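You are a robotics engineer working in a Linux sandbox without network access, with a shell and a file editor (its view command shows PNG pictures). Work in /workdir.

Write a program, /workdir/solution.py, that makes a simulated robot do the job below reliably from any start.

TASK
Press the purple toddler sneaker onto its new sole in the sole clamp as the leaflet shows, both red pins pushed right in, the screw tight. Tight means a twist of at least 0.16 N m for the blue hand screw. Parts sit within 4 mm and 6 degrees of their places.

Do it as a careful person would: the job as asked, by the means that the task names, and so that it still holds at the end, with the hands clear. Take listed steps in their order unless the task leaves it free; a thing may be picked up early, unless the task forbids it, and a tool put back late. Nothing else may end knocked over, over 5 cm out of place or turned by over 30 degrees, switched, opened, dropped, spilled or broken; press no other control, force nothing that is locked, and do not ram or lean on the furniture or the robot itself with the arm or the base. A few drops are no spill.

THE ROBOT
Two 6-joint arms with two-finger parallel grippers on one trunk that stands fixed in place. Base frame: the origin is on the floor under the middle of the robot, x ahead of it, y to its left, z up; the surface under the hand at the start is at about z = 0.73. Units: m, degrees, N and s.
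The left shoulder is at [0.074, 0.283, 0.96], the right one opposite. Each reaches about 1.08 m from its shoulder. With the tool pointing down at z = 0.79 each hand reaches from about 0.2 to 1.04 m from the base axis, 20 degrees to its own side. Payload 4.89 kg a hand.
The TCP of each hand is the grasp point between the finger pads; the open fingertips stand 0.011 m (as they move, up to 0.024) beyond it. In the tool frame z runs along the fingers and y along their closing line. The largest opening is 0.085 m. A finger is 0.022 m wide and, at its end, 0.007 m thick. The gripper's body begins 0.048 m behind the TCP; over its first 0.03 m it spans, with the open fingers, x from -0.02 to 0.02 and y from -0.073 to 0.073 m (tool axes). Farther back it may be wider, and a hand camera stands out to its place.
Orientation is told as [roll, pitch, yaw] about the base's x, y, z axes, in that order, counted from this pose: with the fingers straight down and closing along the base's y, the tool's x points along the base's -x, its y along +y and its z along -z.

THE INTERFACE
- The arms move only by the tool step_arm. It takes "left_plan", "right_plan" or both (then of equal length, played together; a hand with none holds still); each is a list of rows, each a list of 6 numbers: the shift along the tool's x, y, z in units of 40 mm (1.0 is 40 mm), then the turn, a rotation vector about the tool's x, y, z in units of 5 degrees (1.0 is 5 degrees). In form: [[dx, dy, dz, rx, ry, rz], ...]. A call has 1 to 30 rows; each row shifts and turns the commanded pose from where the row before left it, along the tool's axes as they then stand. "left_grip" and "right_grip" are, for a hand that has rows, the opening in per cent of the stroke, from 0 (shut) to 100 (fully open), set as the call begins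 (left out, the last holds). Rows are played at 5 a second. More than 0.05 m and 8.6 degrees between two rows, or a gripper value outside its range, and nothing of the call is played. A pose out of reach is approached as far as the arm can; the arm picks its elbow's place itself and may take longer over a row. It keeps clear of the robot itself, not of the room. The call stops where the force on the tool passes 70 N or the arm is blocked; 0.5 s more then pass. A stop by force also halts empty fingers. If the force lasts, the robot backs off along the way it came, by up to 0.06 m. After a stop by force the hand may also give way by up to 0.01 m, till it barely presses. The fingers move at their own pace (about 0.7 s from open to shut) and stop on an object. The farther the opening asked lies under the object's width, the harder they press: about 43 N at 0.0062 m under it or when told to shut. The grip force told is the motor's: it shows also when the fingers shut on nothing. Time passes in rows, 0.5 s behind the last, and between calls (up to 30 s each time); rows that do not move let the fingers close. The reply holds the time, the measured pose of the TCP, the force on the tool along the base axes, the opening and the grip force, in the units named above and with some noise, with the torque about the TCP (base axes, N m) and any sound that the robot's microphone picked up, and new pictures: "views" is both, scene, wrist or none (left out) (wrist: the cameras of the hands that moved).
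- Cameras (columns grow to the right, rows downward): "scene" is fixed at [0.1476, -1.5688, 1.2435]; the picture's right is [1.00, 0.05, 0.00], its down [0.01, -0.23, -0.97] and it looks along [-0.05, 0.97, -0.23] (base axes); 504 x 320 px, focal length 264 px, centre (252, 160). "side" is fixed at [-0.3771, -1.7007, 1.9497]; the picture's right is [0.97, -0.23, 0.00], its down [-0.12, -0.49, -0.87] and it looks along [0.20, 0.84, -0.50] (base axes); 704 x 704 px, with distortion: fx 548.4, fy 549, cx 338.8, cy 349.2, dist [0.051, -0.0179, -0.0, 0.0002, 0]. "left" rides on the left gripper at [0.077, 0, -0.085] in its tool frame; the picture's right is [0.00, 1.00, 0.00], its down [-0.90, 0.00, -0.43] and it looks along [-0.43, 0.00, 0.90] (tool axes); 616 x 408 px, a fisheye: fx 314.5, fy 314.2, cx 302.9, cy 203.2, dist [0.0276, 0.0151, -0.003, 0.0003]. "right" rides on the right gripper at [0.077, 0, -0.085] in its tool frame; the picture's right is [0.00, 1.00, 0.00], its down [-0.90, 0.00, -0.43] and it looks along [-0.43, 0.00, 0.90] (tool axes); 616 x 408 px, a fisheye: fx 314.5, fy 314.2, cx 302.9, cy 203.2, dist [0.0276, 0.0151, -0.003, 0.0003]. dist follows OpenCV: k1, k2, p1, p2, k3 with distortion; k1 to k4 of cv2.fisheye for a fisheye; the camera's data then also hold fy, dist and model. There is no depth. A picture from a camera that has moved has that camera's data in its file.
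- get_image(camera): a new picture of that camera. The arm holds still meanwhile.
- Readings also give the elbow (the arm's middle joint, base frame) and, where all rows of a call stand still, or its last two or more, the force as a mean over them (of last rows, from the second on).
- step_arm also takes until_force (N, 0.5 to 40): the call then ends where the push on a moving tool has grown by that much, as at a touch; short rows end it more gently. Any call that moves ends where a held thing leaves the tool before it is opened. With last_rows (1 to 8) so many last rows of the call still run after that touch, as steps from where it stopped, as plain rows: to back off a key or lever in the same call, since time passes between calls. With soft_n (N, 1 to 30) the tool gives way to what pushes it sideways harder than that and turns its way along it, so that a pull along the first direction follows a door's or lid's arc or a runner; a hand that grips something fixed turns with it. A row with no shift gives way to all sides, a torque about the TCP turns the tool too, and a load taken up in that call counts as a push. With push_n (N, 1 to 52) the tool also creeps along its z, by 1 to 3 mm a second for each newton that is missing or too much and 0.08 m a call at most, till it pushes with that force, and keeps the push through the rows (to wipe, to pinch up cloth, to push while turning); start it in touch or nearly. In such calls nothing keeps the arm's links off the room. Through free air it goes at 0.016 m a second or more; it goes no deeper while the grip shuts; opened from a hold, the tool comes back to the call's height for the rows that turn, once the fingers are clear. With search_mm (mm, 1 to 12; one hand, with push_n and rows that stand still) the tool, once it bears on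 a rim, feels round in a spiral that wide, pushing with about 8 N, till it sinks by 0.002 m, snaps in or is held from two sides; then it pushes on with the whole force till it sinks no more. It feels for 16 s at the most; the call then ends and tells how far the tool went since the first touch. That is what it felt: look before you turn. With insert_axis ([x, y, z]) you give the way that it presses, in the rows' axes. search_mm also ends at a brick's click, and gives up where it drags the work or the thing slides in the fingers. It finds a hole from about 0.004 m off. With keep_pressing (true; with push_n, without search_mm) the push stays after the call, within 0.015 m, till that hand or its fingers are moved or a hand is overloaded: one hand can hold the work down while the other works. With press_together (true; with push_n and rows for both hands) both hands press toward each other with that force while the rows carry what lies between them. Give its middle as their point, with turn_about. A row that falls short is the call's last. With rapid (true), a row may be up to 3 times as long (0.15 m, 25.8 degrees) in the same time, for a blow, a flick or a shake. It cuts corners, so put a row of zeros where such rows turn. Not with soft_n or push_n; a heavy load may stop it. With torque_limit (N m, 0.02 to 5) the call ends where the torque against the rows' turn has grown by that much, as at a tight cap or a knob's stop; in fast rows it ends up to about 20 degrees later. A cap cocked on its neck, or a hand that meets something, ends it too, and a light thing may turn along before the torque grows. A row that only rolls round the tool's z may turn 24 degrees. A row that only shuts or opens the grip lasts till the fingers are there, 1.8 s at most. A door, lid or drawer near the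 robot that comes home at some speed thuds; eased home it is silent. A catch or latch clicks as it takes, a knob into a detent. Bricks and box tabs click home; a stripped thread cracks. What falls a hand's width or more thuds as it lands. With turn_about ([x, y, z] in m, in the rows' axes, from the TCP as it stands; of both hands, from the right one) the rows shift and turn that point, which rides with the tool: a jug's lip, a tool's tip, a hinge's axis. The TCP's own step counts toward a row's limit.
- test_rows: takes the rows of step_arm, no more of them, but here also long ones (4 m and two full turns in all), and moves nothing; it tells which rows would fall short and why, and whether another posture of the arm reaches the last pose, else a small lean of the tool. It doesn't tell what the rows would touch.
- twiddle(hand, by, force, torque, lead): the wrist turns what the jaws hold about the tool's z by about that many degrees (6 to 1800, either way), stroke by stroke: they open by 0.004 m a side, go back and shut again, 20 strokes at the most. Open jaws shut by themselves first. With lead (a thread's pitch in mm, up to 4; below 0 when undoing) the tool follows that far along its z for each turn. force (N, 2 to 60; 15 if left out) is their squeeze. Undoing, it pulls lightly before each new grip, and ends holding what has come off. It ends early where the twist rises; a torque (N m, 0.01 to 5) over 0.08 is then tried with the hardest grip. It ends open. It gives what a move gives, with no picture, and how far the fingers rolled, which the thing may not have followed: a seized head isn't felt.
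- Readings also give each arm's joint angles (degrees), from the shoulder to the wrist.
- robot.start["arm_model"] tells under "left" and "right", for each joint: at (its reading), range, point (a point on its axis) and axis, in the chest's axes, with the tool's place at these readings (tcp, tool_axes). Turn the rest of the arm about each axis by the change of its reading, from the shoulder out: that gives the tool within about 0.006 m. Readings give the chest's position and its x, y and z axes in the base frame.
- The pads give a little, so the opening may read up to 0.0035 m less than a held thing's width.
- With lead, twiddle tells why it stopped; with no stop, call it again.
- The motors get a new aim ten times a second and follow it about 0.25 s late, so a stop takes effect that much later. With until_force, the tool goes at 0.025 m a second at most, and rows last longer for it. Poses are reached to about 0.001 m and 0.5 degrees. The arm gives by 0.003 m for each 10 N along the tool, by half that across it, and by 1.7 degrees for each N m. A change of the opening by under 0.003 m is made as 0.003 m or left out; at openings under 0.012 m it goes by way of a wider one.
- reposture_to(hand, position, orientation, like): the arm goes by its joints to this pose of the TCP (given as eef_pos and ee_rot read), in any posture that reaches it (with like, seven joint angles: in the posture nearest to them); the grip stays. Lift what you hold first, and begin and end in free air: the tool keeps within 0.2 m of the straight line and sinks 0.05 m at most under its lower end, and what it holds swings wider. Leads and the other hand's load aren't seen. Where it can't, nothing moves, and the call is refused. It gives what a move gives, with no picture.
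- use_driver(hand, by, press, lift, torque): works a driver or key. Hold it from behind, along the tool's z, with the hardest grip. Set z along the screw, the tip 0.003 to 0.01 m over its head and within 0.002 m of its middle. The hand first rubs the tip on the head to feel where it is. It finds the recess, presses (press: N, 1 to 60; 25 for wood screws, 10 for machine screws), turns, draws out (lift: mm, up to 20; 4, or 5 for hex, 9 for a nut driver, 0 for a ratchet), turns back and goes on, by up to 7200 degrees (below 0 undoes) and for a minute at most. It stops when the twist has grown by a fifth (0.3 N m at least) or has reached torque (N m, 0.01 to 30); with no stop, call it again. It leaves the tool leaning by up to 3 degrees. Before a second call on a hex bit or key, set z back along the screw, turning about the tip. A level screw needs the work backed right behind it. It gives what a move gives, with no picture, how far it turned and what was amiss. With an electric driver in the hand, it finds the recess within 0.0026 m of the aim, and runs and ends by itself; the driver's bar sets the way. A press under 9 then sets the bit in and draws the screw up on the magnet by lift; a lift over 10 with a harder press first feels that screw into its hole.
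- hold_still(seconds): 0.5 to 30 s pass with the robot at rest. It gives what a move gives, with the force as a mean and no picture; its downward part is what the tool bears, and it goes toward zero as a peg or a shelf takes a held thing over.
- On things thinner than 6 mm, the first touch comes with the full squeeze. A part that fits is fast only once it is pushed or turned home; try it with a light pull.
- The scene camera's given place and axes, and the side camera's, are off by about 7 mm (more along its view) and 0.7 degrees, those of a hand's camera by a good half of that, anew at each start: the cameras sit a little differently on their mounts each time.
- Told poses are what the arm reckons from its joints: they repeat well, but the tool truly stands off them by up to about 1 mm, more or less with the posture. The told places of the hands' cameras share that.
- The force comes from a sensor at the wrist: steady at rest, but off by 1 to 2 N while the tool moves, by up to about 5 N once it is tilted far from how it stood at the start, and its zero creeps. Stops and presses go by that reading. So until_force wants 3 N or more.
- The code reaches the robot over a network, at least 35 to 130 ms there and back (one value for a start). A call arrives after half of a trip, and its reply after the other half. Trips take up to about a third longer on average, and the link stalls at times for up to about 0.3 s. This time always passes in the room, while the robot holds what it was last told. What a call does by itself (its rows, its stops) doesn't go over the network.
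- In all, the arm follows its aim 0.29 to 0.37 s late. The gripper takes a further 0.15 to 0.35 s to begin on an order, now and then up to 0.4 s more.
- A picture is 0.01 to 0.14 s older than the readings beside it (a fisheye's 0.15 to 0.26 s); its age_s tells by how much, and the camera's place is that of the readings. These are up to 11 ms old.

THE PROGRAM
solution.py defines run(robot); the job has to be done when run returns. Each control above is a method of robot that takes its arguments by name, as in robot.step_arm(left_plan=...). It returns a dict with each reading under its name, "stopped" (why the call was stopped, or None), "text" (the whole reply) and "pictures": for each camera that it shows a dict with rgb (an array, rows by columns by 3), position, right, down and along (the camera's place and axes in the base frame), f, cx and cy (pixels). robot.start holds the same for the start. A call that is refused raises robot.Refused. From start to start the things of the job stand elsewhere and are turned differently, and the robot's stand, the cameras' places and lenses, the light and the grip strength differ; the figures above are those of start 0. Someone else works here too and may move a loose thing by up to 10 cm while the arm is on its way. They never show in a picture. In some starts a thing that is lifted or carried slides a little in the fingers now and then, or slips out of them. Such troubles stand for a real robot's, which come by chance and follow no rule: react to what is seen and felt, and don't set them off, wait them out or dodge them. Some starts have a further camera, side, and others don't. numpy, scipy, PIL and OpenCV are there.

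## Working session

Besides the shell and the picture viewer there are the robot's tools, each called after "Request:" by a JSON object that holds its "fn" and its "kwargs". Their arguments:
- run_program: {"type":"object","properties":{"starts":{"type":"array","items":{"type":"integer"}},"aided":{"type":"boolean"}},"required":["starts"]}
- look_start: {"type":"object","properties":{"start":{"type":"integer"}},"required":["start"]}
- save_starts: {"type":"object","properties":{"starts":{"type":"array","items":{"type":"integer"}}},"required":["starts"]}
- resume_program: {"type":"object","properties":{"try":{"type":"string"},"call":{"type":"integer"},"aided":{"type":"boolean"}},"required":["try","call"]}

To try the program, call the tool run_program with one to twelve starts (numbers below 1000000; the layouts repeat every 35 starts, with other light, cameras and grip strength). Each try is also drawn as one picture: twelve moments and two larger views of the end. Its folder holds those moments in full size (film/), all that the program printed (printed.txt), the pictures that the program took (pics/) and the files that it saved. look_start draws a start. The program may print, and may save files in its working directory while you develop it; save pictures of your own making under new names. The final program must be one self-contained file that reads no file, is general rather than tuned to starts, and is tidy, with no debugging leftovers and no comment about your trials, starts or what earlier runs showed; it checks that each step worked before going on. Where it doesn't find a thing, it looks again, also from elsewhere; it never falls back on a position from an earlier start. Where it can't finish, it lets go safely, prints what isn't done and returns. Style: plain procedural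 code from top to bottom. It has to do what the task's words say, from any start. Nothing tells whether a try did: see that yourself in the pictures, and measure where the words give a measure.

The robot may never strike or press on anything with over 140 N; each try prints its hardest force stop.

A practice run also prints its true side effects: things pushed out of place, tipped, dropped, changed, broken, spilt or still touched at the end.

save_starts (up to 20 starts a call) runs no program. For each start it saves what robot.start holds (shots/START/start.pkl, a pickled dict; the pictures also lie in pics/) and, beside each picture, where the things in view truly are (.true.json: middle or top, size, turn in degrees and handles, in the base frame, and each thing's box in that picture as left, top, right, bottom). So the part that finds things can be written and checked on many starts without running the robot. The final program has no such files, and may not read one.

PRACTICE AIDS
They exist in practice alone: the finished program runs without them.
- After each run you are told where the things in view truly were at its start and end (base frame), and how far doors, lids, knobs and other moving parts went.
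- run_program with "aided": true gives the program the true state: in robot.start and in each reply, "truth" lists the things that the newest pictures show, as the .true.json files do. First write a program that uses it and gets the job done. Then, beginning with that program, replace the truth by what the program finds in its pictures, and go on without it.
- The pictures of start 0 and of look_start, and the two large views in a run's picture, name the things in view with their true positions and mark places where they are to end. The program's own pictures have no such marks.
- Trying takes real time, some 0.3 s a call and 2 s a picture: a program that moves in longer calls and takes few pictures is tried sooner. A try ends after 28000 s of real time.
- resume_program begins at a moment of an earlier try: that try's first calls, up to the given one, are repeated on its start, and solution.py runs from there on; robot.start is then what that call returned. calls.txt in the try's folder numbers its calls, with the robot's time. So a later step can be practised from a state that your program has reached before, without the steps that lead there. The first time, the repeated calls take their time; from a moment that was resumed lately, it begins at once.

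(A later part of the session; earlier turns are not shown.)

```bash
cd /workdir && wc -l src/*.py dev/*.py && cat src/00_head.py src/05_shapes.py
```

```text
   89 src/00_head.py
  132 src/05_shapes.py
  109 src/10_arm.py
   90 src/20_camera.py
  168 src/30_fit.py
  166 src/40_search.py
  201 src/50_plan.py
  311 src/60_moves.py
  177 src/70_job.py
   43 dev/ba0.py
   66 dev/base0.py
   28 dev/cover.py
   13 dev/drop.py
    9 dev/ed.py
  100 dev/env.py
   10 dev/kin0.py
   10 dev/m.py
   22 dev/m2.py
   23 dev/md.py
    3 dev/pics.py
   13 dev/plan_all.py
   44 dev/refine.py
   11 dev/see.py
   33 dev/tools.py
   61 dev/util.py
    9 dev/zoom.py
 1941 total
"""Presses the sneaker onto its sole: pad, sole, sneaker, block, beam, two pins, hand screw.

Lengths are in millimetres and angles in degrees; a pose is a 4 x 4 matrix in the base frame.
"""
import itertools

import cv2
import numpy as np
from scipy.interpolate import CubicSpline
from scipy.optimize import least_squares
from scipy.spatial import cKDTree
from scipy.spatial.transform import Rotation

HANDS = ("left", "right")
SIDE = {"left": 1.0, "right": -1.0}
OPEN = 85.0
GAPS = (12.0, 6.0)  # how much wider than a thing the fingers open: as a rule, and where room is short

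state = {}  # the robot, its newest readings, the calibration and the bench's height
world = {}  # the pose of each thing as it was last seen
load = {}  # the thing that is held: its name, the hand, its pose in the tool's frame and how it is gripped


class Setback(Exception):
    """A step did not work; it may be tried again after a new look."""


# ---------------------------------------------------------------- poses

def shift(x=0.0, y=0.0, z=0.0):
    pose = np.eye(4)
    pose[:3, 3] = x, y, z
    return pose


def turn(x=0.0, y=0.0, z=0.0):
    pose = np.eye(4)
    pose[:3, :3] = cv2.Rodrigues(np.radians([float(x), float(y), float(z)]))[0]
    return pose


def inverse(pose):
    out = np.eye(4)
    out[:3, :3] = pose[:3, :3].T
    out[:3, 3] = -pose[:3, 3] @ pose[:3, :3]
    return out


def apply(pose, points):
    return np.asarray(points, float) @ pose[:3, :3].T + pose[:3, 3]


def rotvec(pose):
    return Rotation.from_matrix(pose[:3, :3]).as_rotvec(degrees=True)


def length(vectors):
    return np.linalg.norm(vectors, axis=-1)


def unit(vectors):
    return vectors / (length(vectors)[..., None] + 1e-12)


def best_of(options):
    return max(options, key=lambda option: option[0])


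def nudged(pose, move, spin=(0, 0, 0)):
    """The pose shifted along the base's axes and turned about them at its own origin."""
    out = turn(*spin) @ pose
    out[:3, 3] = pose[:3, 3] + move
    return out


def apart(a, b):
    """Distance and angle between two poses."""
    return length(a[:3, 3] - b[:3, 3]), length(rotvec(inverse(a) @ b))


def between(a, b, share):
    return nudged(a, share * (b[:3, 3] - a[:3, 3]), share * rotvec(b @ inverse(a)))


def pointing_down(x, y, z, yaw=0.0, lean=0.0):
    """A tool pose whose fingers point down, then lean away from the robot."""
    return shift(x, y, z) @ turn(y=-lean) @ turn(z=yaw) @ turn(y=180)


# ---------------------------------------------------------------- the shapes of things

def loft(rings, colour="grey", hollow=False):
    """A closed body through rings of points: its triangles, and points along its edges and on its skin.

    A hollow body is a mark on another one: it has edges but hides nothing.
    """
    rings = np.array(rings, float)
    grid = np.concatenate([0 * rings[:1] + rings[0].mean(0), rings, 0 * rings[:1] + rings[-1].mean(0)])
    a, b, c, d = grid[:-1], np.roll(grid, -1, 1)[:-1], np.roll(grid, -1, 1)[1:], grid[1:]
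    area = np.cross(c - a, d - b) / 2
    normal = unit(area) * np.sign((area * a).sum())
    start, end, one, other = (np.concatenate([around, along]).reshape(-1, 3) for around, along in (
        (a[1:], a[1:-1]), (b[1:], d[1:-1]), (normal[:-1], np.roll(normal, 1, 1)[1:-1]), (normal[1:], normal[1:-1])))
    gone = np.r_[0, np.cumsum(length(end - start))]
    share, edge = np.modf(np.interp(np.arange(0.7, gone[-1] - 0.1, 1.5), gone, np.arange(len(gone))))
    edge = edge.astype(int)
    covered = np.cumsum(length(area))
    face = np.searchsorted(covered, np.arange(0, 0 if hollow else covered[-1], max(12, covered[-1] / 6000)))
    s, t = np.random.default_rng(0).random((2, len(face), 1))
    a, b, c, d, normal = (part.reshape(-1, 3) for part in (a, b, c, d, normal))
    triangles = np.concatenate([np.stack([a, b, c], 1), np.stack([a, c, d], 1)])
    solid = (length(np.cross(triangles[:, 1] - triangles[:, 0], triangles[:, 2] - triangles[:, 0])) > 0.01) & (not hollow)
    return {"triangles": triangles[solid], "edge": start[edge] + share[:, None] * (end - start)[edge],
            "along": unit(end - start)[edge], "sides": np.stack([one, other], 1)[edge],
            "skin": (1 - t) * (a[face] + s * (b - a)[face]) + t * (d[face] + s * (c - d)[face]),
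            "normal": normal[face], "colour": np.array([colour] * len(face), str)}


def prism(outline, low, high, colour="grey", pose=np.eye(4), hollow=False):
    return loft([apply(pose, [(x, y, z) for x, y in outline]) for z in (low, high)], colour, hollow)


def box(x, y, z, colour="grey"):
    return prism([(x[0], y[0]), (x[1], y[0]), (x[1], y[1]), (x[0], y[1])], *z, colour)


def circle(radius, x=0.0, y=0.0, count=16):
    angles = np.linspace(0, 2 * np.pi, count, endpoint=False)
    return np.c_[x + radius * np.cos(angles), y + radius * np.sin(angles)]


def turned(profile, colour="grey", pose=np.eye(4)):
    return loft([apply(pose, [(x, y, z) for x, y in circle(radius, count=12)]) for z, radius in profile], colour)


def mark(outline, z, pose=np.eye(4)):
    return prism(outline, z, z + 0.02, pose=pose, hollow=True)


def joined(*bodies):
    shape = {key: np.concatenate([body[key] for body in bodies]) for key in bodies[0]}
    points = np.concatenate([shape["edge"], shape["skin"]])
    shape["cloud"] = points[np.unique(np.round(points / 4), axis=0, return_index=True)[1]]
    return shape


def loop(corners, count):
    """Points of the smooth closed curve through these corners, and the way it runs at each."""
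    corners = np.array(corners + corners[:1])
    curve = CubicSpline(np.r_[0, np.cumsum(length(np.diff(corners, axis=0)))], corners, bc_type="periodic")
    steps = np.linspace(0, curve.x[-1], count, endpoint=False)
    return curve(steps), unit(curve(steps, 1))


def footprint(inset=0.0):
    """The outline that pad and sole share, toe along x."""
    points, along = loop(FOOTPRINT, 72)
    return points + inset * along[:, ::-1] * [1, -1]


def sneaker_body():
    rings = []
    for x, middle, half, arch, top in SNEAKER:
        side = [(half * np.cos(angle), arch * np.sin(angle)) for angle in np.linspace(0, np.arcsin(min(top / arch, 0.99)), 7)]
        rings.append([(x, middle + y, z) for y, z in side] + [(x, middle - y, z) for y, z in side[::-1]])
    body = loft(rings, "purple")
    body["colour"][(body["skin"][:, 0] < -5) & (body["normal"][:, 2] > 0.5)] = "grey"
    return body


def sneaker_collar():
    points, along = loop(COLLAR, 30)
    out = unit(np.cross(along, (0, 0, 1)))
    rings = points[:, None] + circle(2.2, count=8) @ np.stack([out, np.cross(out, along)], 1)
    return loft([*rings, rings[0]])


def clamp_post(end):
    x = (109.7 * end, 131.1 * end)
    cheek = [(12.6, 124.5), (18, 124.5), (18, 146.2), (19.5, 151.6), (15.8, 153.2), (12.6, 145.4)]
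    return [box(x, (-18, 18), (16, 124.5)), box((131.7 * end, 136.1 * end), (-17.7, 17.7), (16, 139.7)),
            *(prism([(y * side, z) for y, z in cheek], *x, pose=turn(z=90) @ turn(x=90)) for side in (-1, 1)),
            *(mark(circle(3.5), 18, shift(120.6 * end, 0, 135.5) @ turn(x=90 * side)) for side in (-1, 1))]


FOOTPRINT = [(-89.2, 0), (-86, 12), (-78, 21), (-66, 25.5), (-50, 25.2), (-30, 23.5), (-12, 22.6), (0, 25), (18, 30.5),
             (40, 33.7), (60, 30.5), (78.6, 20.4), (88.4, 4), (82, -11), (69, -22), (54.4, -29.2), (36, -32.2), (14, -31),
             (-5.6, -28.2), (-25.6, -27), (-48, -25.8), (-65, -25), (-78.3, -21), (-86.2, -11.8)]
SNEAKER = [(-87.5, 0, 4, 30, 30), (-84, -0.3, 14.5, 57, 50.7), (-78, -0.3, 21, 73, 51.3), (-70, 0, 24.5, 83, 48.5),
           (-60, 0, 25, 92, 43.5), (-45, -1, 25, 94, 40.5), (-30, -2.3, 25, 91, 42.8), (-15, -3.5, 24.7, 76, 49.7),
           (0, -2.6, 26.2, 66, 56.5), (15, -1.5, 30, 52, 50), (30, -0.4, 32, 47, 45.5), (45, 0.2, 32, 37, 35.5),
           (60, 1, 29, 33, 32), (72, 2, 22.7, 30, 30), (80, 2.8, 16.5, 25, 25), (85, 3.8, 9.5, 20, 20),
           (88, 3.6, 2, 12, 12)]
COLLAR = [(-82.9, 1.2, 53.8), (-78.2, 10.8, 52.9), (-62.8, 18.4, 45.8), (-44.2, 19.7, 41.4), (-28, 17.3, 45.3),
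          (-10, 11, 52.8), (-0.5, -1.7, 52.8), (-9.2, -16.5, 52), (-28.4, -21.7, 45.7), (-45, -21, 41),
          (-62.8, -18.8, 46.2), (-78.2, -10.8, 53.7)]
SCREW = [(-65.3, 4.5), (-44.5, 4.5), (-44.5, 5.4), (-24.3, 5.4), (-24.3, 11), (-19.3, 11), (-19.3, 7.2), (-7, 7.2)]
PEGS = [(-63, 30), (-63, -29), (37, 38), (37, -37), (-93, 0), (93, 4)]
STADIUM = [(x + 12.6 * np.sign(x), y) for x, y in circle(13.4, count=48)[1::2]]
SHAPES = {
    "clamp": joined(box((-141.7, 141.7), (-51.7, 51.7), (1, 15.4)), *clamp_post(1), *clamp_post(-1),
                    mark(footprint(1.1), 16.7), mark(footprint(-1.5), 16.7),
                    *(turned([(16, 2.5), (39, 2.5), (44, 1.2)], pose=shift(*peg)) for peg in PEGS)),
    "stand": joined(box((-29.7, 29.7), (-19.7, 19.7), (0, 43.5), "wood"), mark(circle(7.25), 43.5)),
    "leaflet": joined(prism([(-96, 0), (-94, 0), (40, 265), (38, 265)], -210, 210, pose=turn(z=90) @ turn(x=90)),
                      box((-210, 210), (-94, 96), (0, 2))),
    "brush": joined(box((-42, 42), (-13, 13), (11, 21), "wood"), box((-38, 38), (-11, 11), (0, 11))),
    "pad": joined(prism(footprint(0.1), 0.7, 9.9, "tan")),
    "sole": joined(prism(footprint(), 0.3, 9.8, "yellow"), mark(footprint(3.2), 9.8)),
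    "sneaker": joined(sneaker_body(), sneaker_collar()),
    "block": joined(prism(STADIUM, 1.2, 68.8, "wood")),
    "beam": joined(box((-131, 131), (-12, 12), (0.4, 21.9)),
                   prism(circle(12.4, count=6), 22, 31, "yellow", shift(-41) @ turn(z=30)), mark(circle(6, -41), 31),
                   *(mark(circle(3.6), 12, shift(120.3 * end, 0, 11) @ turn(x=90 * side))
                     for end in (-1, 1) for side in (-1, 1))),
    "pin": joined(box((-17.7, -0.3), (-13.5, 13.5), (-8.2, 8.2), "red"),
                  turned([(0, 2.9), (42.3, 2.9), (46.8, 1.8)], pose=turn(y=90))),
    "screw": joined(box((-6.7, 6.7), (-27.2, 27.2), (-6.8, 6.8), "blue"), turned(SCREW)),
}
```

```bash
cd /workdir && cat src/10_arm.py src/20_camera.py
```

```text
# ---------------------------------------------------------------- the arms

def measure_arm(start, hand):
    """Base point and link lengths of an arm, from the robot's own model."""
    model = start["arm_model"][hand]
    point, axis = 1000 * np.array(model["point"]), np.array(model["axis"])
    return {"base": point[0] + 1000 * np.array(start["chest position"]),
            "upper": length(np.cross(point[3] - point[1], axis[1])),
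            "fore": length(np.cross(point[4] - point[3], axis[1])),
            "offset": (point[5] - point[0]) @ axis[1],
            "wrist": abs((point[6] - point[5]) @ axis[5]),
            "tool": abs((1000 * np.array(model["tcp"]) - point[5]) @ axis[6])}


def joints_for(hand, pose, bend=12.0):
    """Joint angles for a tool pose, elbow up and bent by at least that much, or None."""
    arm, sign = state["arm"][hand], -SIDE[hand]
    wrist = pose[:3, 3] - arm["tool"] * pose[:3, 2] - arm["base"]
    radius = np.hypot(wrist[0], wrist[1])
    if radius < 330:
        return None
    pan = np.arctan2(wrist[1], wrist[0]) - np.arcsin(arm["offset"] / radius)
    ahead, left = np.array([np.cos(pan), np.sin(pan), 0]), np.array([-np.sin(pan), np.cos(pan), 0])
    link = unit(np.array([0, 0, pose[:3, 2] @ ahead]) - pose[2, 2] * ahead)
    end = wrist - arm["wrist"] * link
    cosine = ((end @ ahead) ** 2 + end[2] ** 2 - arm["upper"] ** 2 - arm["fore"] ** 2) / (2 * arm["upper"] * arm["fore"])
    if abs(cosine) > 1:
        return None
    elbow = np.arccos(cosine)
    lift = np.arctan2(end @ ahead, end[2]) - np.arctan2(arm["fore"] * np.sin(elbow), arm["upper"] + arm["fore"] * cosine)
    joints = np.degrees([sign * pan, lift, elbow, lift + elbow + np.arctan2(link[2], link @ ahead),
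                         np.arccos(np.clip(sign * pose[:3, 2] @ left, -1, 1)),
                         sign * np.arctan2(link @ pose[:3, 1], -link @ pose[:3, 0])])
    inside = (joints > [-60, -40, bend, 10, 28, -174]) & (joints < [70, 105, 150, 255, 152, 174])
    return joints if inside.all() else None


def links_at(hand, joints):
    """The tool's pose, and the elbow and the three wrist joints as points."""
    arm, sign = state["arm"][hand], -SIDE[hand]
    elbow = shift(*arm["base"]) @ turn(z=sign * joints[0]) @ turn(y=joints[1]) @ shift(z=arm["upper"])
    first = elbow @ turn(y=joints[2]) @ shift(z=arm["fore"])
    second = first @ shift(y=arm["offset"]) @ turn(y=-joints[3])
    third = second @ shift(x=arm["wrist"]) @ turn(x=sign * (90 - joints[4]))
    tool = third @ turn(y=180) @ turn(z=sign * joints[5]) @ shift(z=arm["tool"])
    return tool, np.array([pose[:3, 3] for pose in (elbow, first, second, third)])


def other_hand(hand):
    return HANDS[1 - HANDS.index(hand)]


def joints_now(hand):
    return np.delete(state["reply"][hand + "_joint angles"], 2)


def tool_now(hand):
    pose = shift(*1000 * np.array(state["reply"][hand + "_eef_pos"]))
    pose[:3, :3] = Rotation.from_euler("xyz", state["reply"][hand + "_ee_rot"], degrees=True).as_matrix()
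    return pose @ turn(y=180)


def opening(hand):
    return 1000 * state["reply"][hand + "_gripper_width"]


def force(hand):
    reply = state["reply"]
    return np.array(reply.get(hand + "_mean force", reply[hand + "_ft_force"]))


def play(hand, poses, width=None, rest=0, **options):
    """Takes the tool through these poses, one row each, and then rests for some rows."""
    rows, last = [], state["aim"][hand]
    for pose in poses:
        step = inverse(last) @ pose
        rows.append(np.r_[step[:3, 3] / 40, rotvec(step) / 5].tolist())
        last = pose
    rows += [[0.0] * 6] * rest
    if width is not None:
        options[hand + "_grip"] = float(np.clip(100 * width / OPEN, 0, 100))
    for first in range(0, len(rows), 30):
        state["reply"] = state["robot"].step_arm(**{hand + "_plan": rows[first:first + 30]}, **options)
        if state["reply"]["stopped"]:
            break
    state["aim"][hand] = tool_now(hand) if state["reply"]["stopped"] else last
    if load.get("hand") == hand:
        world[load["name"]] = tool_now(hand) @ load["pose"]
    return state["reply"]["stopped"]


def straight(a, b, pace):
    """Poses on the straight way from a to b, at most that many millimetres apart."""
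    distance, angle = apart(a, b)
    count = int(max(distance / pace, angle / min(pace, 7.0))) + 1
    return [between(a, b, (i + 1) / count) for i in range(count)]


def swing(hand, start, goal, pace):
    """Poses on the way between two sets of joint angles, with a soft start and end."""
    dense = [links_at(hand, joints)[0] for joints in np.linspace(start, goal, int(abs(goal - start).max() * 4) + 9)]
    steps = np.array([apart(a, b) for a, b in zip(dense, dense[1:])])
    gone = np.r_[0, np.cumsum(np.maximum(steps[:, 0] / pace, steps[:, 1] / 7.5))]
    count = int(gone[-1]) + 3
    speed = np.minimum(1, np.minimum(np.arange(1, count + 1), np.arange(count, 0, -1)) / 3)
    marks = np.searchsorted(gone, gone[-1] * np.cumsum(speed) / speed.sum() - 1e-9)
    return [dense[i] for i in marks]


# ---------------------------------------------------------------- the hand cameras

def make_view(hand, picture):
    """A picture with where its camera and the hands stood."""
    told = shift(*1000 * np.array(picture["position"]))
    told[:3, :3] = Rotation.from_matrix(np.array([picture[k] for k in ("right", "down", "along")]).T).as_matrix()
    return {"hand": hand, "told": told, "tools": {one: (tool_now(one), opening(one)) for one in HANDS}, "rgb": picture["rgb"],
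            "smooth": cv2.GaussianBlur(picture["rgb"].astype(np.float32), (0, 0), 0.7),
            "focal": np.array([picture["f"], picture.get("fy", picture["f"])]),
            "centre": np.array([picture["cx"], picture["cy"]]), "dist": np.array(picture["dist"])[:4]}


def camera(view):
    return view["told"] @ state["mount"][view["hand"]]


def lens_scale(view, angle):
    return np.polyval([*view["dist"][::-1], 1.0], angle * angle)


def project(view, points):
    """Pixels at which points of the base frame appear."""
    local = apply(inverse(camera(view)), points)
    radius = np.hypot(local[..., 0], local[..., 1]) + 1e-9
    angle = np.arctan2(radius, local[..., 2])
    return view["centre"] + view["focal"] * local[..., :2] * (angle * lens_scale(view, angle) / radius)[..., None]


def rays(view, pixels):
    """Directions, in the camera's axes, in which pixels look."""
    flat = (pixels - view["centre"]) / view["focal"]
    angle = radius = length(flat)
    for _ in range(8):
        angle = radius / lens_scale(view, angle)
    return np.concatenate([unit(flat) * np.sin(angle)[..., None], np.cos(angle)[..., None]], axis=-1)


def sample(image, pixels):
    """The image at a two-dimensional array of pixels."""
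    return cv2.remap(image, pixels.astype(np.float32), None, cv2.INTER_LINEAR, borderMode=cv2.BORDER_REPLICATE)


def match_features(views):
    """Pairs of rays that seem to meet: the indices of the two views and a direction in each."""
    finder, matcher = cv2.SIFT_create(nfeatures=1500, contrastThreshold=0.01), cv2.BFMatcher()
    found, pairs = [], []
    for view in views:
        free = cv2.erode(free_pixels(view), np.ones((15, 15), np.uint8))
        points, looks = finder.detectAndCompute(cv2.cvtColor(view["rgb"], cv2.COLOR_RGB2GRAY), free)
        found.append((rays(view, np.array([point.pt for point in points]).reshape(-1, 2) - 0.25), looks))
    for i, j in itertools.combinations(range(len(views)), 2):
        if min(len(found[i][0]), len(found[j][0])) > 1:
            pairs += [(i, j, found[i][0][best.queryIdx], found[j][0][best.trainIdx])
                      for best, other in matcher.knnMatch(found[i][1], found[j][1], k=2)
                      if best.distance < 0.75 * other.distance]
    return [np.array(column) for column in zip(*pairs)]


def cross_rays(cameras, pairs):
    """By how many pixels each pair of rays misses, and where they come nearest."""
    first, second = cameras[pairs[0]], cameras[pairs[1]]
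    a, b = np.einsum("nij,nj->ni", first[:, :3, :3], pairs[2]), np.einsum("nij,nj->ni", second[:, :3, :3], pairs[3])
    base, normal = second[:, :3, 3] - first[:, :3, 3], np.cross(a, b)
    miss = 300 * (normal * base).sum(1) / (np.hypot(length(np.cross(base, a)), length(np.cross(base, b))) + 1e-9)
    depth = (np.cross(base, b) * normal).sum(1) / ((normal * normal).sum(1) + 1e-12)
    return miss, first[:, :3, 3] + a * depth[:, None]


def mounted(errors, views):
    for hand, error in zip(HANDS, errors.reshape(2, 6)):
        state["mount"][hand] = shift(*error[:3]) @ turn(*error[3:] / 5)
    return np.array([camera(view) for view in views])


def calibrate(views):
    """Finds how the cameras sit on their mounts, and the height of the bench, from what several views share."""
    pairs, errors = match_features(views), np.zeros(12)
    for limit in (20, 6, 1.5):
        miss, points = cross_rays(mounted(errors, views), pairs)
        good = (abs(miss) < limit) & (abs(points[:, 2] - state["bench"] - 100) < 170)
        if good.sum() < 100:
            raise Setback("the cameras could not be calibrated")
        kept = [column[good] for column in pairs]
        errors = least_squares(lambda e: np.r_[cross_rays(mounted(e, views), kept)[0], e / 20], errors,
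                               loss="cauchy", f_scale=limit / 4).x
    heights = cross_rays(mounted(errors, views), kept)[1][:, 2]
    for band in (12, 5, 2.5, 1.5, 1.5):
        state["bench"] = float(np.median(heights[abs(heights - state["bench"]) < band]))
```

```bash
cd /workdir && cat src/30_fit.py src/40_search.py
```

```text
# ---------------------------------------------------------------- fitting shapes to pictures

def kind_of(name):
    return name.split()[-1]


def shape_of(name):
    return SHAPES[kind_of(name)]


def middle(name, pose):
    return pose @ shift(*shape_of(name)["cloud"].mean(0))


def some_points(name, pose):
    cloud = shape_of(name)["cloud"]
    return apply(pose, cloud[::len(cloud) // 40])


def creases(shape):
    return (shape["sides"][:, 0] * shape["sides"][:, 1]).sum(1) < 0.6


def finger_reach(width):
    """How far the fingertips stand beyond the TCP."""
    return np.sqrt(57.0 ** 2 - (width / 2 - 5) ** 2) - 32.6


def hand_boxes(width):
    """Boxes, as low and high corners in the tool's frame, that hold the hand at this opening."""
    tip, half = finger_reach(width), width / 2
    finger = np.array([[(-11, half, tip - 38), (11, half + 7.5, tip)],
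                       [(-11, half, tip - 45), (11, half + 14, tip - 6)],
                       [(-19, half, -70), (19, half + 32, tip - 38)]])
    body = np.array([[(-20, -66, -100), (20, 66, -48)], [(-32, -42, -100), (32, 42, -62)],
                     [(-57, -20, -130), (0, 20, -82)], [(64, -15, -118), (101, 15, -79)], [(0, -10, -130), (80, 10, -100)]])
    return np.concatenate([finger, np.sort(finger * [1, -1, 1], axis=1), body])


def behind_hands(view, points):
    """Which of these points a hand hides from the camera."""
    hidden = np.zeros(len(points), bool)
    for hand, (tool, width) in view["tools"].items():
        eye = apply(inverse(tool), camera(view)[:3, 3])
        boxes = hand_boxes(width)[:8 if hand == view["hand"] else None] + [[-1.5] * 3, [1.5] * 3]
        ends = (boxes - eye)[:, :, None] / (apply(inverse(tool), points) - eye + 1e-9)
        enter, leave = ends.min(1).max(-1), ends.max(1).min(-1)
        hidden |= ((enter < leave) & (enter < 1) & (leave > 0)).any(0)
    return hidden


def free_pixels(view):
    """One where the picture shows the room; zero on the hand and along the picture's rim."""
    if "free" not in view:
        rows, columns = view["rgb"].shape[:2]
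        pixels = np.stack(np.meshgrid(np.arange(2, columns, 4), np.arange(2, rows, 4)), -1)
        hidden = behind_hands(view, apply(camera(view), 500 * rays(view, pixels.reshape(-1, 2))))
        view["free"] = np.pad(cv2.resize(np.uint8(~hidden).reshape(pixels.shape[:2]), (columns - 2, rows - 2)), 1)
    return view["free"]


def in_sight(view, points, scene):
    """Which points lie in the picture, hidden neither by the hand nor by a thing of the scene."""
    pixels, eye = project(view, points), camera(view)[:3, 3]
    seen = ((pixels > 3) & (pixels < np.array(view["rgb"].shape[1::-1]) - 4)).all(1) & ~behind_hands(view, points)
    sights = (points - eye - 1.5 * unit(points - eye)).astype(np.float32)
    for name, pose in scene.items():
        corners = apply(pose, shape_of(name)["triangles"]) - eye
        middle = (corners.min((0, 1)) + corners.max((0, 1))) / 2
        near = np.flatnonzero(seen & (length(np.cross(unit(sights), middle)) < length(corners - middle).max()))
        if len(near):
            walls = np.cross(np.roll(corners, -1, 1), np.roll(corners, -2, 1))
            walls /= (walls[:, 0] * corners[:, 0]).sum(1)[:, None, None] + 1e-9
            a, b, c = walls.transpose(1, 0, 2).astype(np.float32) @ sights[near].T
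            seen[near] = ~((a > 0) & (b > 0) & (c > 0) & (a + b + c > 1)).any(0)
    return seen


def visible_edges(view, name, pose, most=300):
    """Points of the thing's outline and creases that the view shows, and the way each edge runs."""
    shape = shape_of(name)
    sight = unit(apply(inverse(pose), camera(view)[:3, 3]) - shape["edge"])
    facing = np.einsum("nij,nj->ni", shape["sides"], sight) > 0
    across = length(np.cross(sight, shape["along"]))
    chosen = np.flatnonzero(facing.any(1) & (creases(shape) | ~facing.all(1)) & (across > np.arange(len(across)) * 0.618 % 1))
    chosen = chosen[np.unique(np.linspace(0, len(chosen) - 1, min(most, len(chosen))).astype(int))]
    lifted = apply(pose, shape["edge"][chosen] + 0.3 * unit(shape["sides"][chosen].sum(1)))
    chosen = chosen[in_sight(view, lifted, {**world, name: pose})]
    return apply(pose, shape["edge"][chosen]), shape["along"][chosen] @ pose[:3, :3].T


def contrast(change, colour):
    """The size of a change of colour; a change of hue counts more than one of brightness, as a shadow makes."""
    brightness = (change * unit(colour)).sum(-1)
    return np.sqrt(np.maximum(12 * (change * change).sum(-1) - 11 * brightness * brightness, 0))


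def edges_near(view, points, along, span):
    """Looks across each edge point for the four best edges: the way across, and their offsets and weights."""
    pixels = project(view, points)
    tangent = unit(project(view, points + 0.1 * along) - pixels)
    normal, offsets = tangent[:, ::-1] * [1, -1], np.arange(-span - 2, span + 3)
    line = pixels[:, None] + offsets[:, None] * normal[:, None]
    before, on, after = (sample(view["smooth"], line + step * tangent[:, None]) for step in (-1.5, 0, 1.5))
    colour = (before + on + after) / 3
    across, lengthwise = contrast(np.gradient(colour, axis=1), colour), contrast((after - before) / 3, colour)
    strength = across / (length(cv2.blur(colour, (7, 1))) + 40)
    weight = np.maximum(0, strength - 0.01) / (strength + 0.03) * across ** 2 / (across ** 2 + 2 * lengthwise ** 2 + 1e-6)
    left, peak, right = across[:, 1:-3], across[:, 2:-2], across[:, 3:-1]
    weight = weight[:, 2:-2] * ((peak > left) & (peak >= right))
    place = offsets[2:-2] + np.clip((right - left) / (2 * abs(2 * peak - left - right) + 1e-6), -0.5, 0.5)
    best = np.argsort(-weight, axis=1)[:, :4]
    return normal, np.take_along_axis(place, best, 1), np.take_along_axis(weight, best, 1)


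def edge_equations(name, pose, views, frame, spread):
    """How each edge point moves across its edge with each freedom of the pose, and the edges found near it."""
    parts = []
    for view in views:
        points, along = visible_edges(view, name, pose, max(200, 700 // len(views)))
        if len(points) > 4:
            axes = frame[:3, :3].T[:, None]
            moves = np.concatenate([axes + 0 * points, np.radians(np.cross(axes, points - frame[:3, 3]))])
            flow = (project(view, points + 0.01 * moves) - project(view, points)) * 100 * spread[:, None, None]
            normal, place, weight = edges_near(view, points, along, int(np.clip(1.5 * length(flow).max(0).mean() + 3, 4, 45)))
            parts.append(((flow * normal).sum(-1).T, place, weight))
    return [np.concatenate(column) for column in zip(*parts)]


def rough_step(slope, place, weight):
    """Tries many changes of the pose, ever nearer to the best ones."""
    chance, offsets = np.random.default_rng(0), np.arange(-60, 60.1, 0.5)
    best, size = np.zeros((1, 6)), length(slope).mean()
    for scatter in (0.9, 0.35, 0.15, 0.06):
        blur = max(0.8, 0.3 * scatter * size)
        table = (weight[..., None] / (1 + ((place[..., None] - offsets) / blur) ** 2)).max(1)
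        tries = np.concatenate([best, np.resize(best, (500, 6)) + scatter * chance.standard_normal((500, 6))])
        columns = np.clip(2 * tries @ slope.T + 120.5, 0, len(offsets) - 1).astype(int)
        best = tries[np.argsort(-table[np.arange(len(table)), columns].sum(1))[:25]]
    return best[0]


def fit(name, pose, views, spread, frame=None):
    """Moves a thing till its edges lie on those of the pictures; gives its pose and how well they agree.

    spread tells how far it may be off along and about the frame's axes, by default the base's, in its middle.
    """
    if frame is None:
        frame = shift(*middle(name, pose)[:3, 3])
    spread, gone, agreement = np.array(spread, float), np.zeros(6), 0.0
    for share in (1.0, 0.3, 0.1):
        equations = edge_equations(name, pose, views, frame, share * spread)
        if not equations:
            return pose, 0.0
        slope, place, weight = equations
        step = rough_step(slope, place, weight) if share > 0.2 else np.zeros(6)
        for blur in np.linspace(2.0, 1.0, 10):
            pull = weight / (1 + ((place - (slope @ step)[:, None]) / (1.5 * blur)) ** 2) ** 2
            nearest = np.take_along_axis(place, pull.argmax(1)[:, None], 1)[:, 0]
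            weighted = slope.T * pull.max(1)
            step = np.linalg.solve(weighted @ slope + 6 * share ** 2 * np.eye(6), weighted @ nearest - 6 * share * gone)
        gone += share * step
        change = share * step * spread
        pose = frame @ shift(*change[:3]) @ turn(*change[3:]) @ inverse(frame) @ pose
        agreement = pull.max(1).sum() / (len(pull) + 10)
    return pose, agreement


# ---------------------------------------------------------------- finding things

# Limits of (pinkness, yellowness), both counted from the colour of the bench.
COLOURS = {"red": ((0.25, -0.38), (2, 0.2)), "purple": ((0.15, -2), (1, -0.33)), "blue": ((-0.4, -2), (0.12, -0.44)),
           "yellow": ((-1, 0.3), (0, 2)), "tan": ((0.04, -0.1), (0.14, 0.15)), "wood": ((-0.07, 0.045), (0.05, 0.4)),
           "grey": ((-0.12, -0.45), (0.12, -0.11))}
# The ways in which a thing can rest on the bench, the usual one first.
RESTS = {"pin": [shift(z=9), shift(z=14) @ turn(x=90), shift(z=18) @ turn(y=-90)],
         "screw": [shift(z=8.8) @ turn(y=-97), shift(z=66), shift(z=7) @ turn(y=180)],
         "block": [shift(), shift(0, 35, 13.5) @ turn(x=90)]}
CELL = 2.0
ON_BENCH = (4, 4, 0, 0, 0, 6)


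def hues(view):
    red, green, blue = np.moveaxis(np.log(cv2.GaussianBlur(view["smooth"], (0, 0), 1.0) + 8), 2, 0)
    return np.dstack([red - green - 0.55 * (green - blue), green - blue])


def bench_hue(views):
    """The commonest warm colour in these views."""
    found = np.concatenate([hues(view)[::4, ::4][view["smooth"][::4, ::4, 0] > 50] for view in views])
    return np.median(found[found[:, 1] > 0.12], axis=0)


def painted(view, colour):
    """Where the view shows this colour."""
    if colour not in view:
        view[colour] = cv2.inRange(hues(view) - state["hue"][view["hand"]], *COLOURS[colour])
    return view[colour]


def colour_share(name, pose, views):
    """How much of the thing would be in sight, and how much of that has its colours."""
    shape = shape_of(name)
    every = len(shape["skin"]) // 400 + 1
    points, colours = apply(pose, shape["skin"][::every]), shape["colour"][::every]
    normals, sums = shape["normal"][::every] @ pose[:3, :3].T, np.zeros(2)
    for view in views:
        facing = np.maximum(0, (unit(camera(view)[:3, 3] - points) * normals).sum(1))
        weight = facing * in_sight(view, points, {**world, name: pose}) / facing.sum()
        right = sum(sample(painted(view, colour), project(view, points)[None])[0] / 255 * (colours == colour)
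                    for colour in set(colours))
        sums += weight.sum(), weight @ right
    return sums[0], sums[1] / (sums[0] + 0.05)


def good_views(name, pose, views, count):
    """The views that show most of the thing, from nearby."""
    points = some_points(name, pose)
    others = {other: place for other, place in world.items() if other != name}
    worth = [in_sight(view, points, others).mean() ** 2 / length(camera(view)[:3, 3] - points.mean(0)) for view in views]
    return [views[i] for i in np.argsort(worth)[::-1][:count] if worth[i] > 0]


def bench_map(views, points, reading):
    """The mean of what the views read at a grid of points; near views count more."""
    votes, voters = 0.0, 0.3
    for view in views:
        pixels = project(view, points)
        weight = cv2.erode(sample(free_pixels(view), pixels), None) * (350 / length(points - camera(view)[:3, 3]))
        votes, voters = votes + weight[..., None] * reading(view, pixels), voters + weight[..., None]
    return np.float32(votes / voters)


def doubled(x, y):
    """A direction at twice its angle, so that opposite ones are the same."""
    return np.stack([x * x - y * y, 2 * x * y], -1)


def edge_directions(view, pixels):
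    flat = sample(cv2.GaussianBlur(view["smooth"], (0, 0), 1.0), pixels)
    hue = unit(flat)
    changes = [3.5 * change - 2.5 * hue * (change * hue).sum(-1, keepdims=True) for change in np.gradient(flat, axis=(0, 1))]
    across = doubled(*changes).sum(-2) / (length(flat)[..., None] + 40) ** 2
    return -across / (length(across)[..., None] + 0.0016)


def patch_filter(points, size):
    """A filter that answers to a patch shaped like these points from above."""
    inside = np.zeros((2 * size + 1, 2 * size + 1), np.uint8)
    inside[tuple(np.round(points[:, :2] / CELL + size).astype(int).T)] = 1
    inside = cv2.morphologyEx(inside, cv2.MORPH_CLOSE, np.ones((5, 5), np.uint8))
    around = cv2.dilate(inside, cv2.getStructuringElement(cv2.MORPH_ELLIPSE, (11, 11))) - inside
    return (inside / inside.sum() - around / around.sum())[..., None]


def outline_filter(points, along, size):
    """A filter that answers to edges through these points."""
    directions, out = doubled(along[:, 0], along[:, 1]), np.zeros((2 * size + 1, 2 * size + 1, 2))
    np.add.at(out, tuple(np.round(points[:, :2] / CELL + size).astype(int).T), directions - 0.7 * directions.mean(0))
    return 2.5 * out / len(points)


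def likely_poses(name, rest, views, area, count):
    """The places in the area where colours and outline fit the thing best."""
    shape = shape_of(name)
    grid = np.stack(np.meshgrid(*(np.arange(*span, CELL) for span in area[:2]), [state["bench"]], indexing="ij"), -1)[:, :, 0]
    skin, edge, along = apply(rest, shape["skin"]), apply(rest, shape["edge"]), shape["along"] @ rest[:3, :3].T
    level = creases(shape) & (abs(along[:, 2]) < 0.3)
    top = max(set(edge[level, 2].round()), key=lambda z: (abs(edge[level, 2] - z) < 1.5).sum() * (1.3 if z > 5 else 1))
    rim = level & (abs(edge[:, 2] - top) < 3)
    patches = {colour: skin[shape["colour"] == colour] for colour in set(shape["colour"])}
    maps = [np.mean([bench_map(views, grid + [0, 0, height], lambda view, pixels: sample(painted(view, colour), pixels)[..., None] / 255)
                     for height in set(np.minimum(np.percentile(points[:, 2], [30, 60]), top).round())], axis=0)
            for colour, points in patches.items()]
    maps = cv2.split(np.dstack(maps + [bench_map(views, grid + [0, 0, top], edge_directions)]))
    size, yaws, scores = int(length(skin[:, :2]).max() / CELL) + 8, np.arange(*area[2], 5), []
    for yaw in yaws:
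        spin = turn(z=yaw)
        filters = [patch_filter(apply(spin, points), size) for points in patches.values()]
        filters = cv2.split(np.dstack(filters + [outline_filter(apply(spin, edge[rim]), apply(spin, along[rim]), size)]))
        scores.append(sum(cv2.filter2D(one, -1, other, borderType=cv2.BORDER_REPLICATE) for one, other in zip(maps, filters)))
    poses, scores = [], np.array(scores)
    for _ in range(count):
        k, i, j = np.unravel_index(scores.argmax(), scores.shape)
        if scores[k, i, j] > 0.2:
            poses.append(shift(*grid[i, j]) @ turn(z=yaws[k]) @ rest)
        scores[np.arange(k - 8, k + 9) % len(yaws), max(i - 15, 0):i + 16, max(j - 15, 0):j + 16] = 0
    return poses


def score_of(name, pose, views, agreement):
    """How convincing a fit is. The block's colour tells little, being much like the bench's."""
    return agreement * max(colour_share(name, pose, views)[1], 0.65 if name == "block" else 0.2)


def judged(name, pose, views, spread):
    """Fits a thing in the views that show it best; gives how convincing that is, and its pose."""
    views = good_views(name, pose, views, 5)
    pose, agreement = fit(name, pose, views, spread)
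    return score_of(name, pose, views, agreement), pose


def around(point, radius):
    return (point[0] - radius, point[0] + radius), (point[1] - radius, point[1] + radius), (0, 360)


def is_twin(name, pose):
    """Whether the other thing of the same kind lies there."""
    return any(other != name and kind_of(other) == kind_of(name) and apart(middle(name, pose), middle(name, place))[0] < 16
               for other, place in world.items())


def search(name, views, area):
    """Looks for a thing on the bench, within these spans of x, y and yaw; gives how convincing it is, and its pose."""
    best = 0.0, None
    for rest in RESTS.get(kind_of(name), [shift()]):
        for guess in likely_poses(name, rest, views, around(best[1][:, 3], 90) if best[0] > 0.27 else area, 5):
            score, pose = judged(name, guess, views, ON_BENCH)
            if score > best[0] and not is_twin(name, pose):
                best = score, pose
    return best


def search_thoroughly(name, views, area):
    """Like search, for a part that may also lean on something or lie in the clamp."""
    flat, pose = search(name, views, area)
    guesses = [guess for rest in RESTS.get(kind_of(name), [shift()]) for height in (8, 24, 40)
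               for guess in likely_poses(name, shift(z=height) @ rest, views, area, 2)]
    options = [judged(name, guess, views, (6, 6, 8, 12, 12, 10)) for guess in guesses + goals_of(name)]
    options = sorted((option for option in options if not is_twin(name, option[1])), key=lambda option: -option[0])
    options = [judged(name, guess, views, (3, 3, 3, 6, 6, 5)) for _, guess in options[:4]]
    return best_of([(flat, pose)] + [option for option in options if option[0] > flat + 0.05])
```

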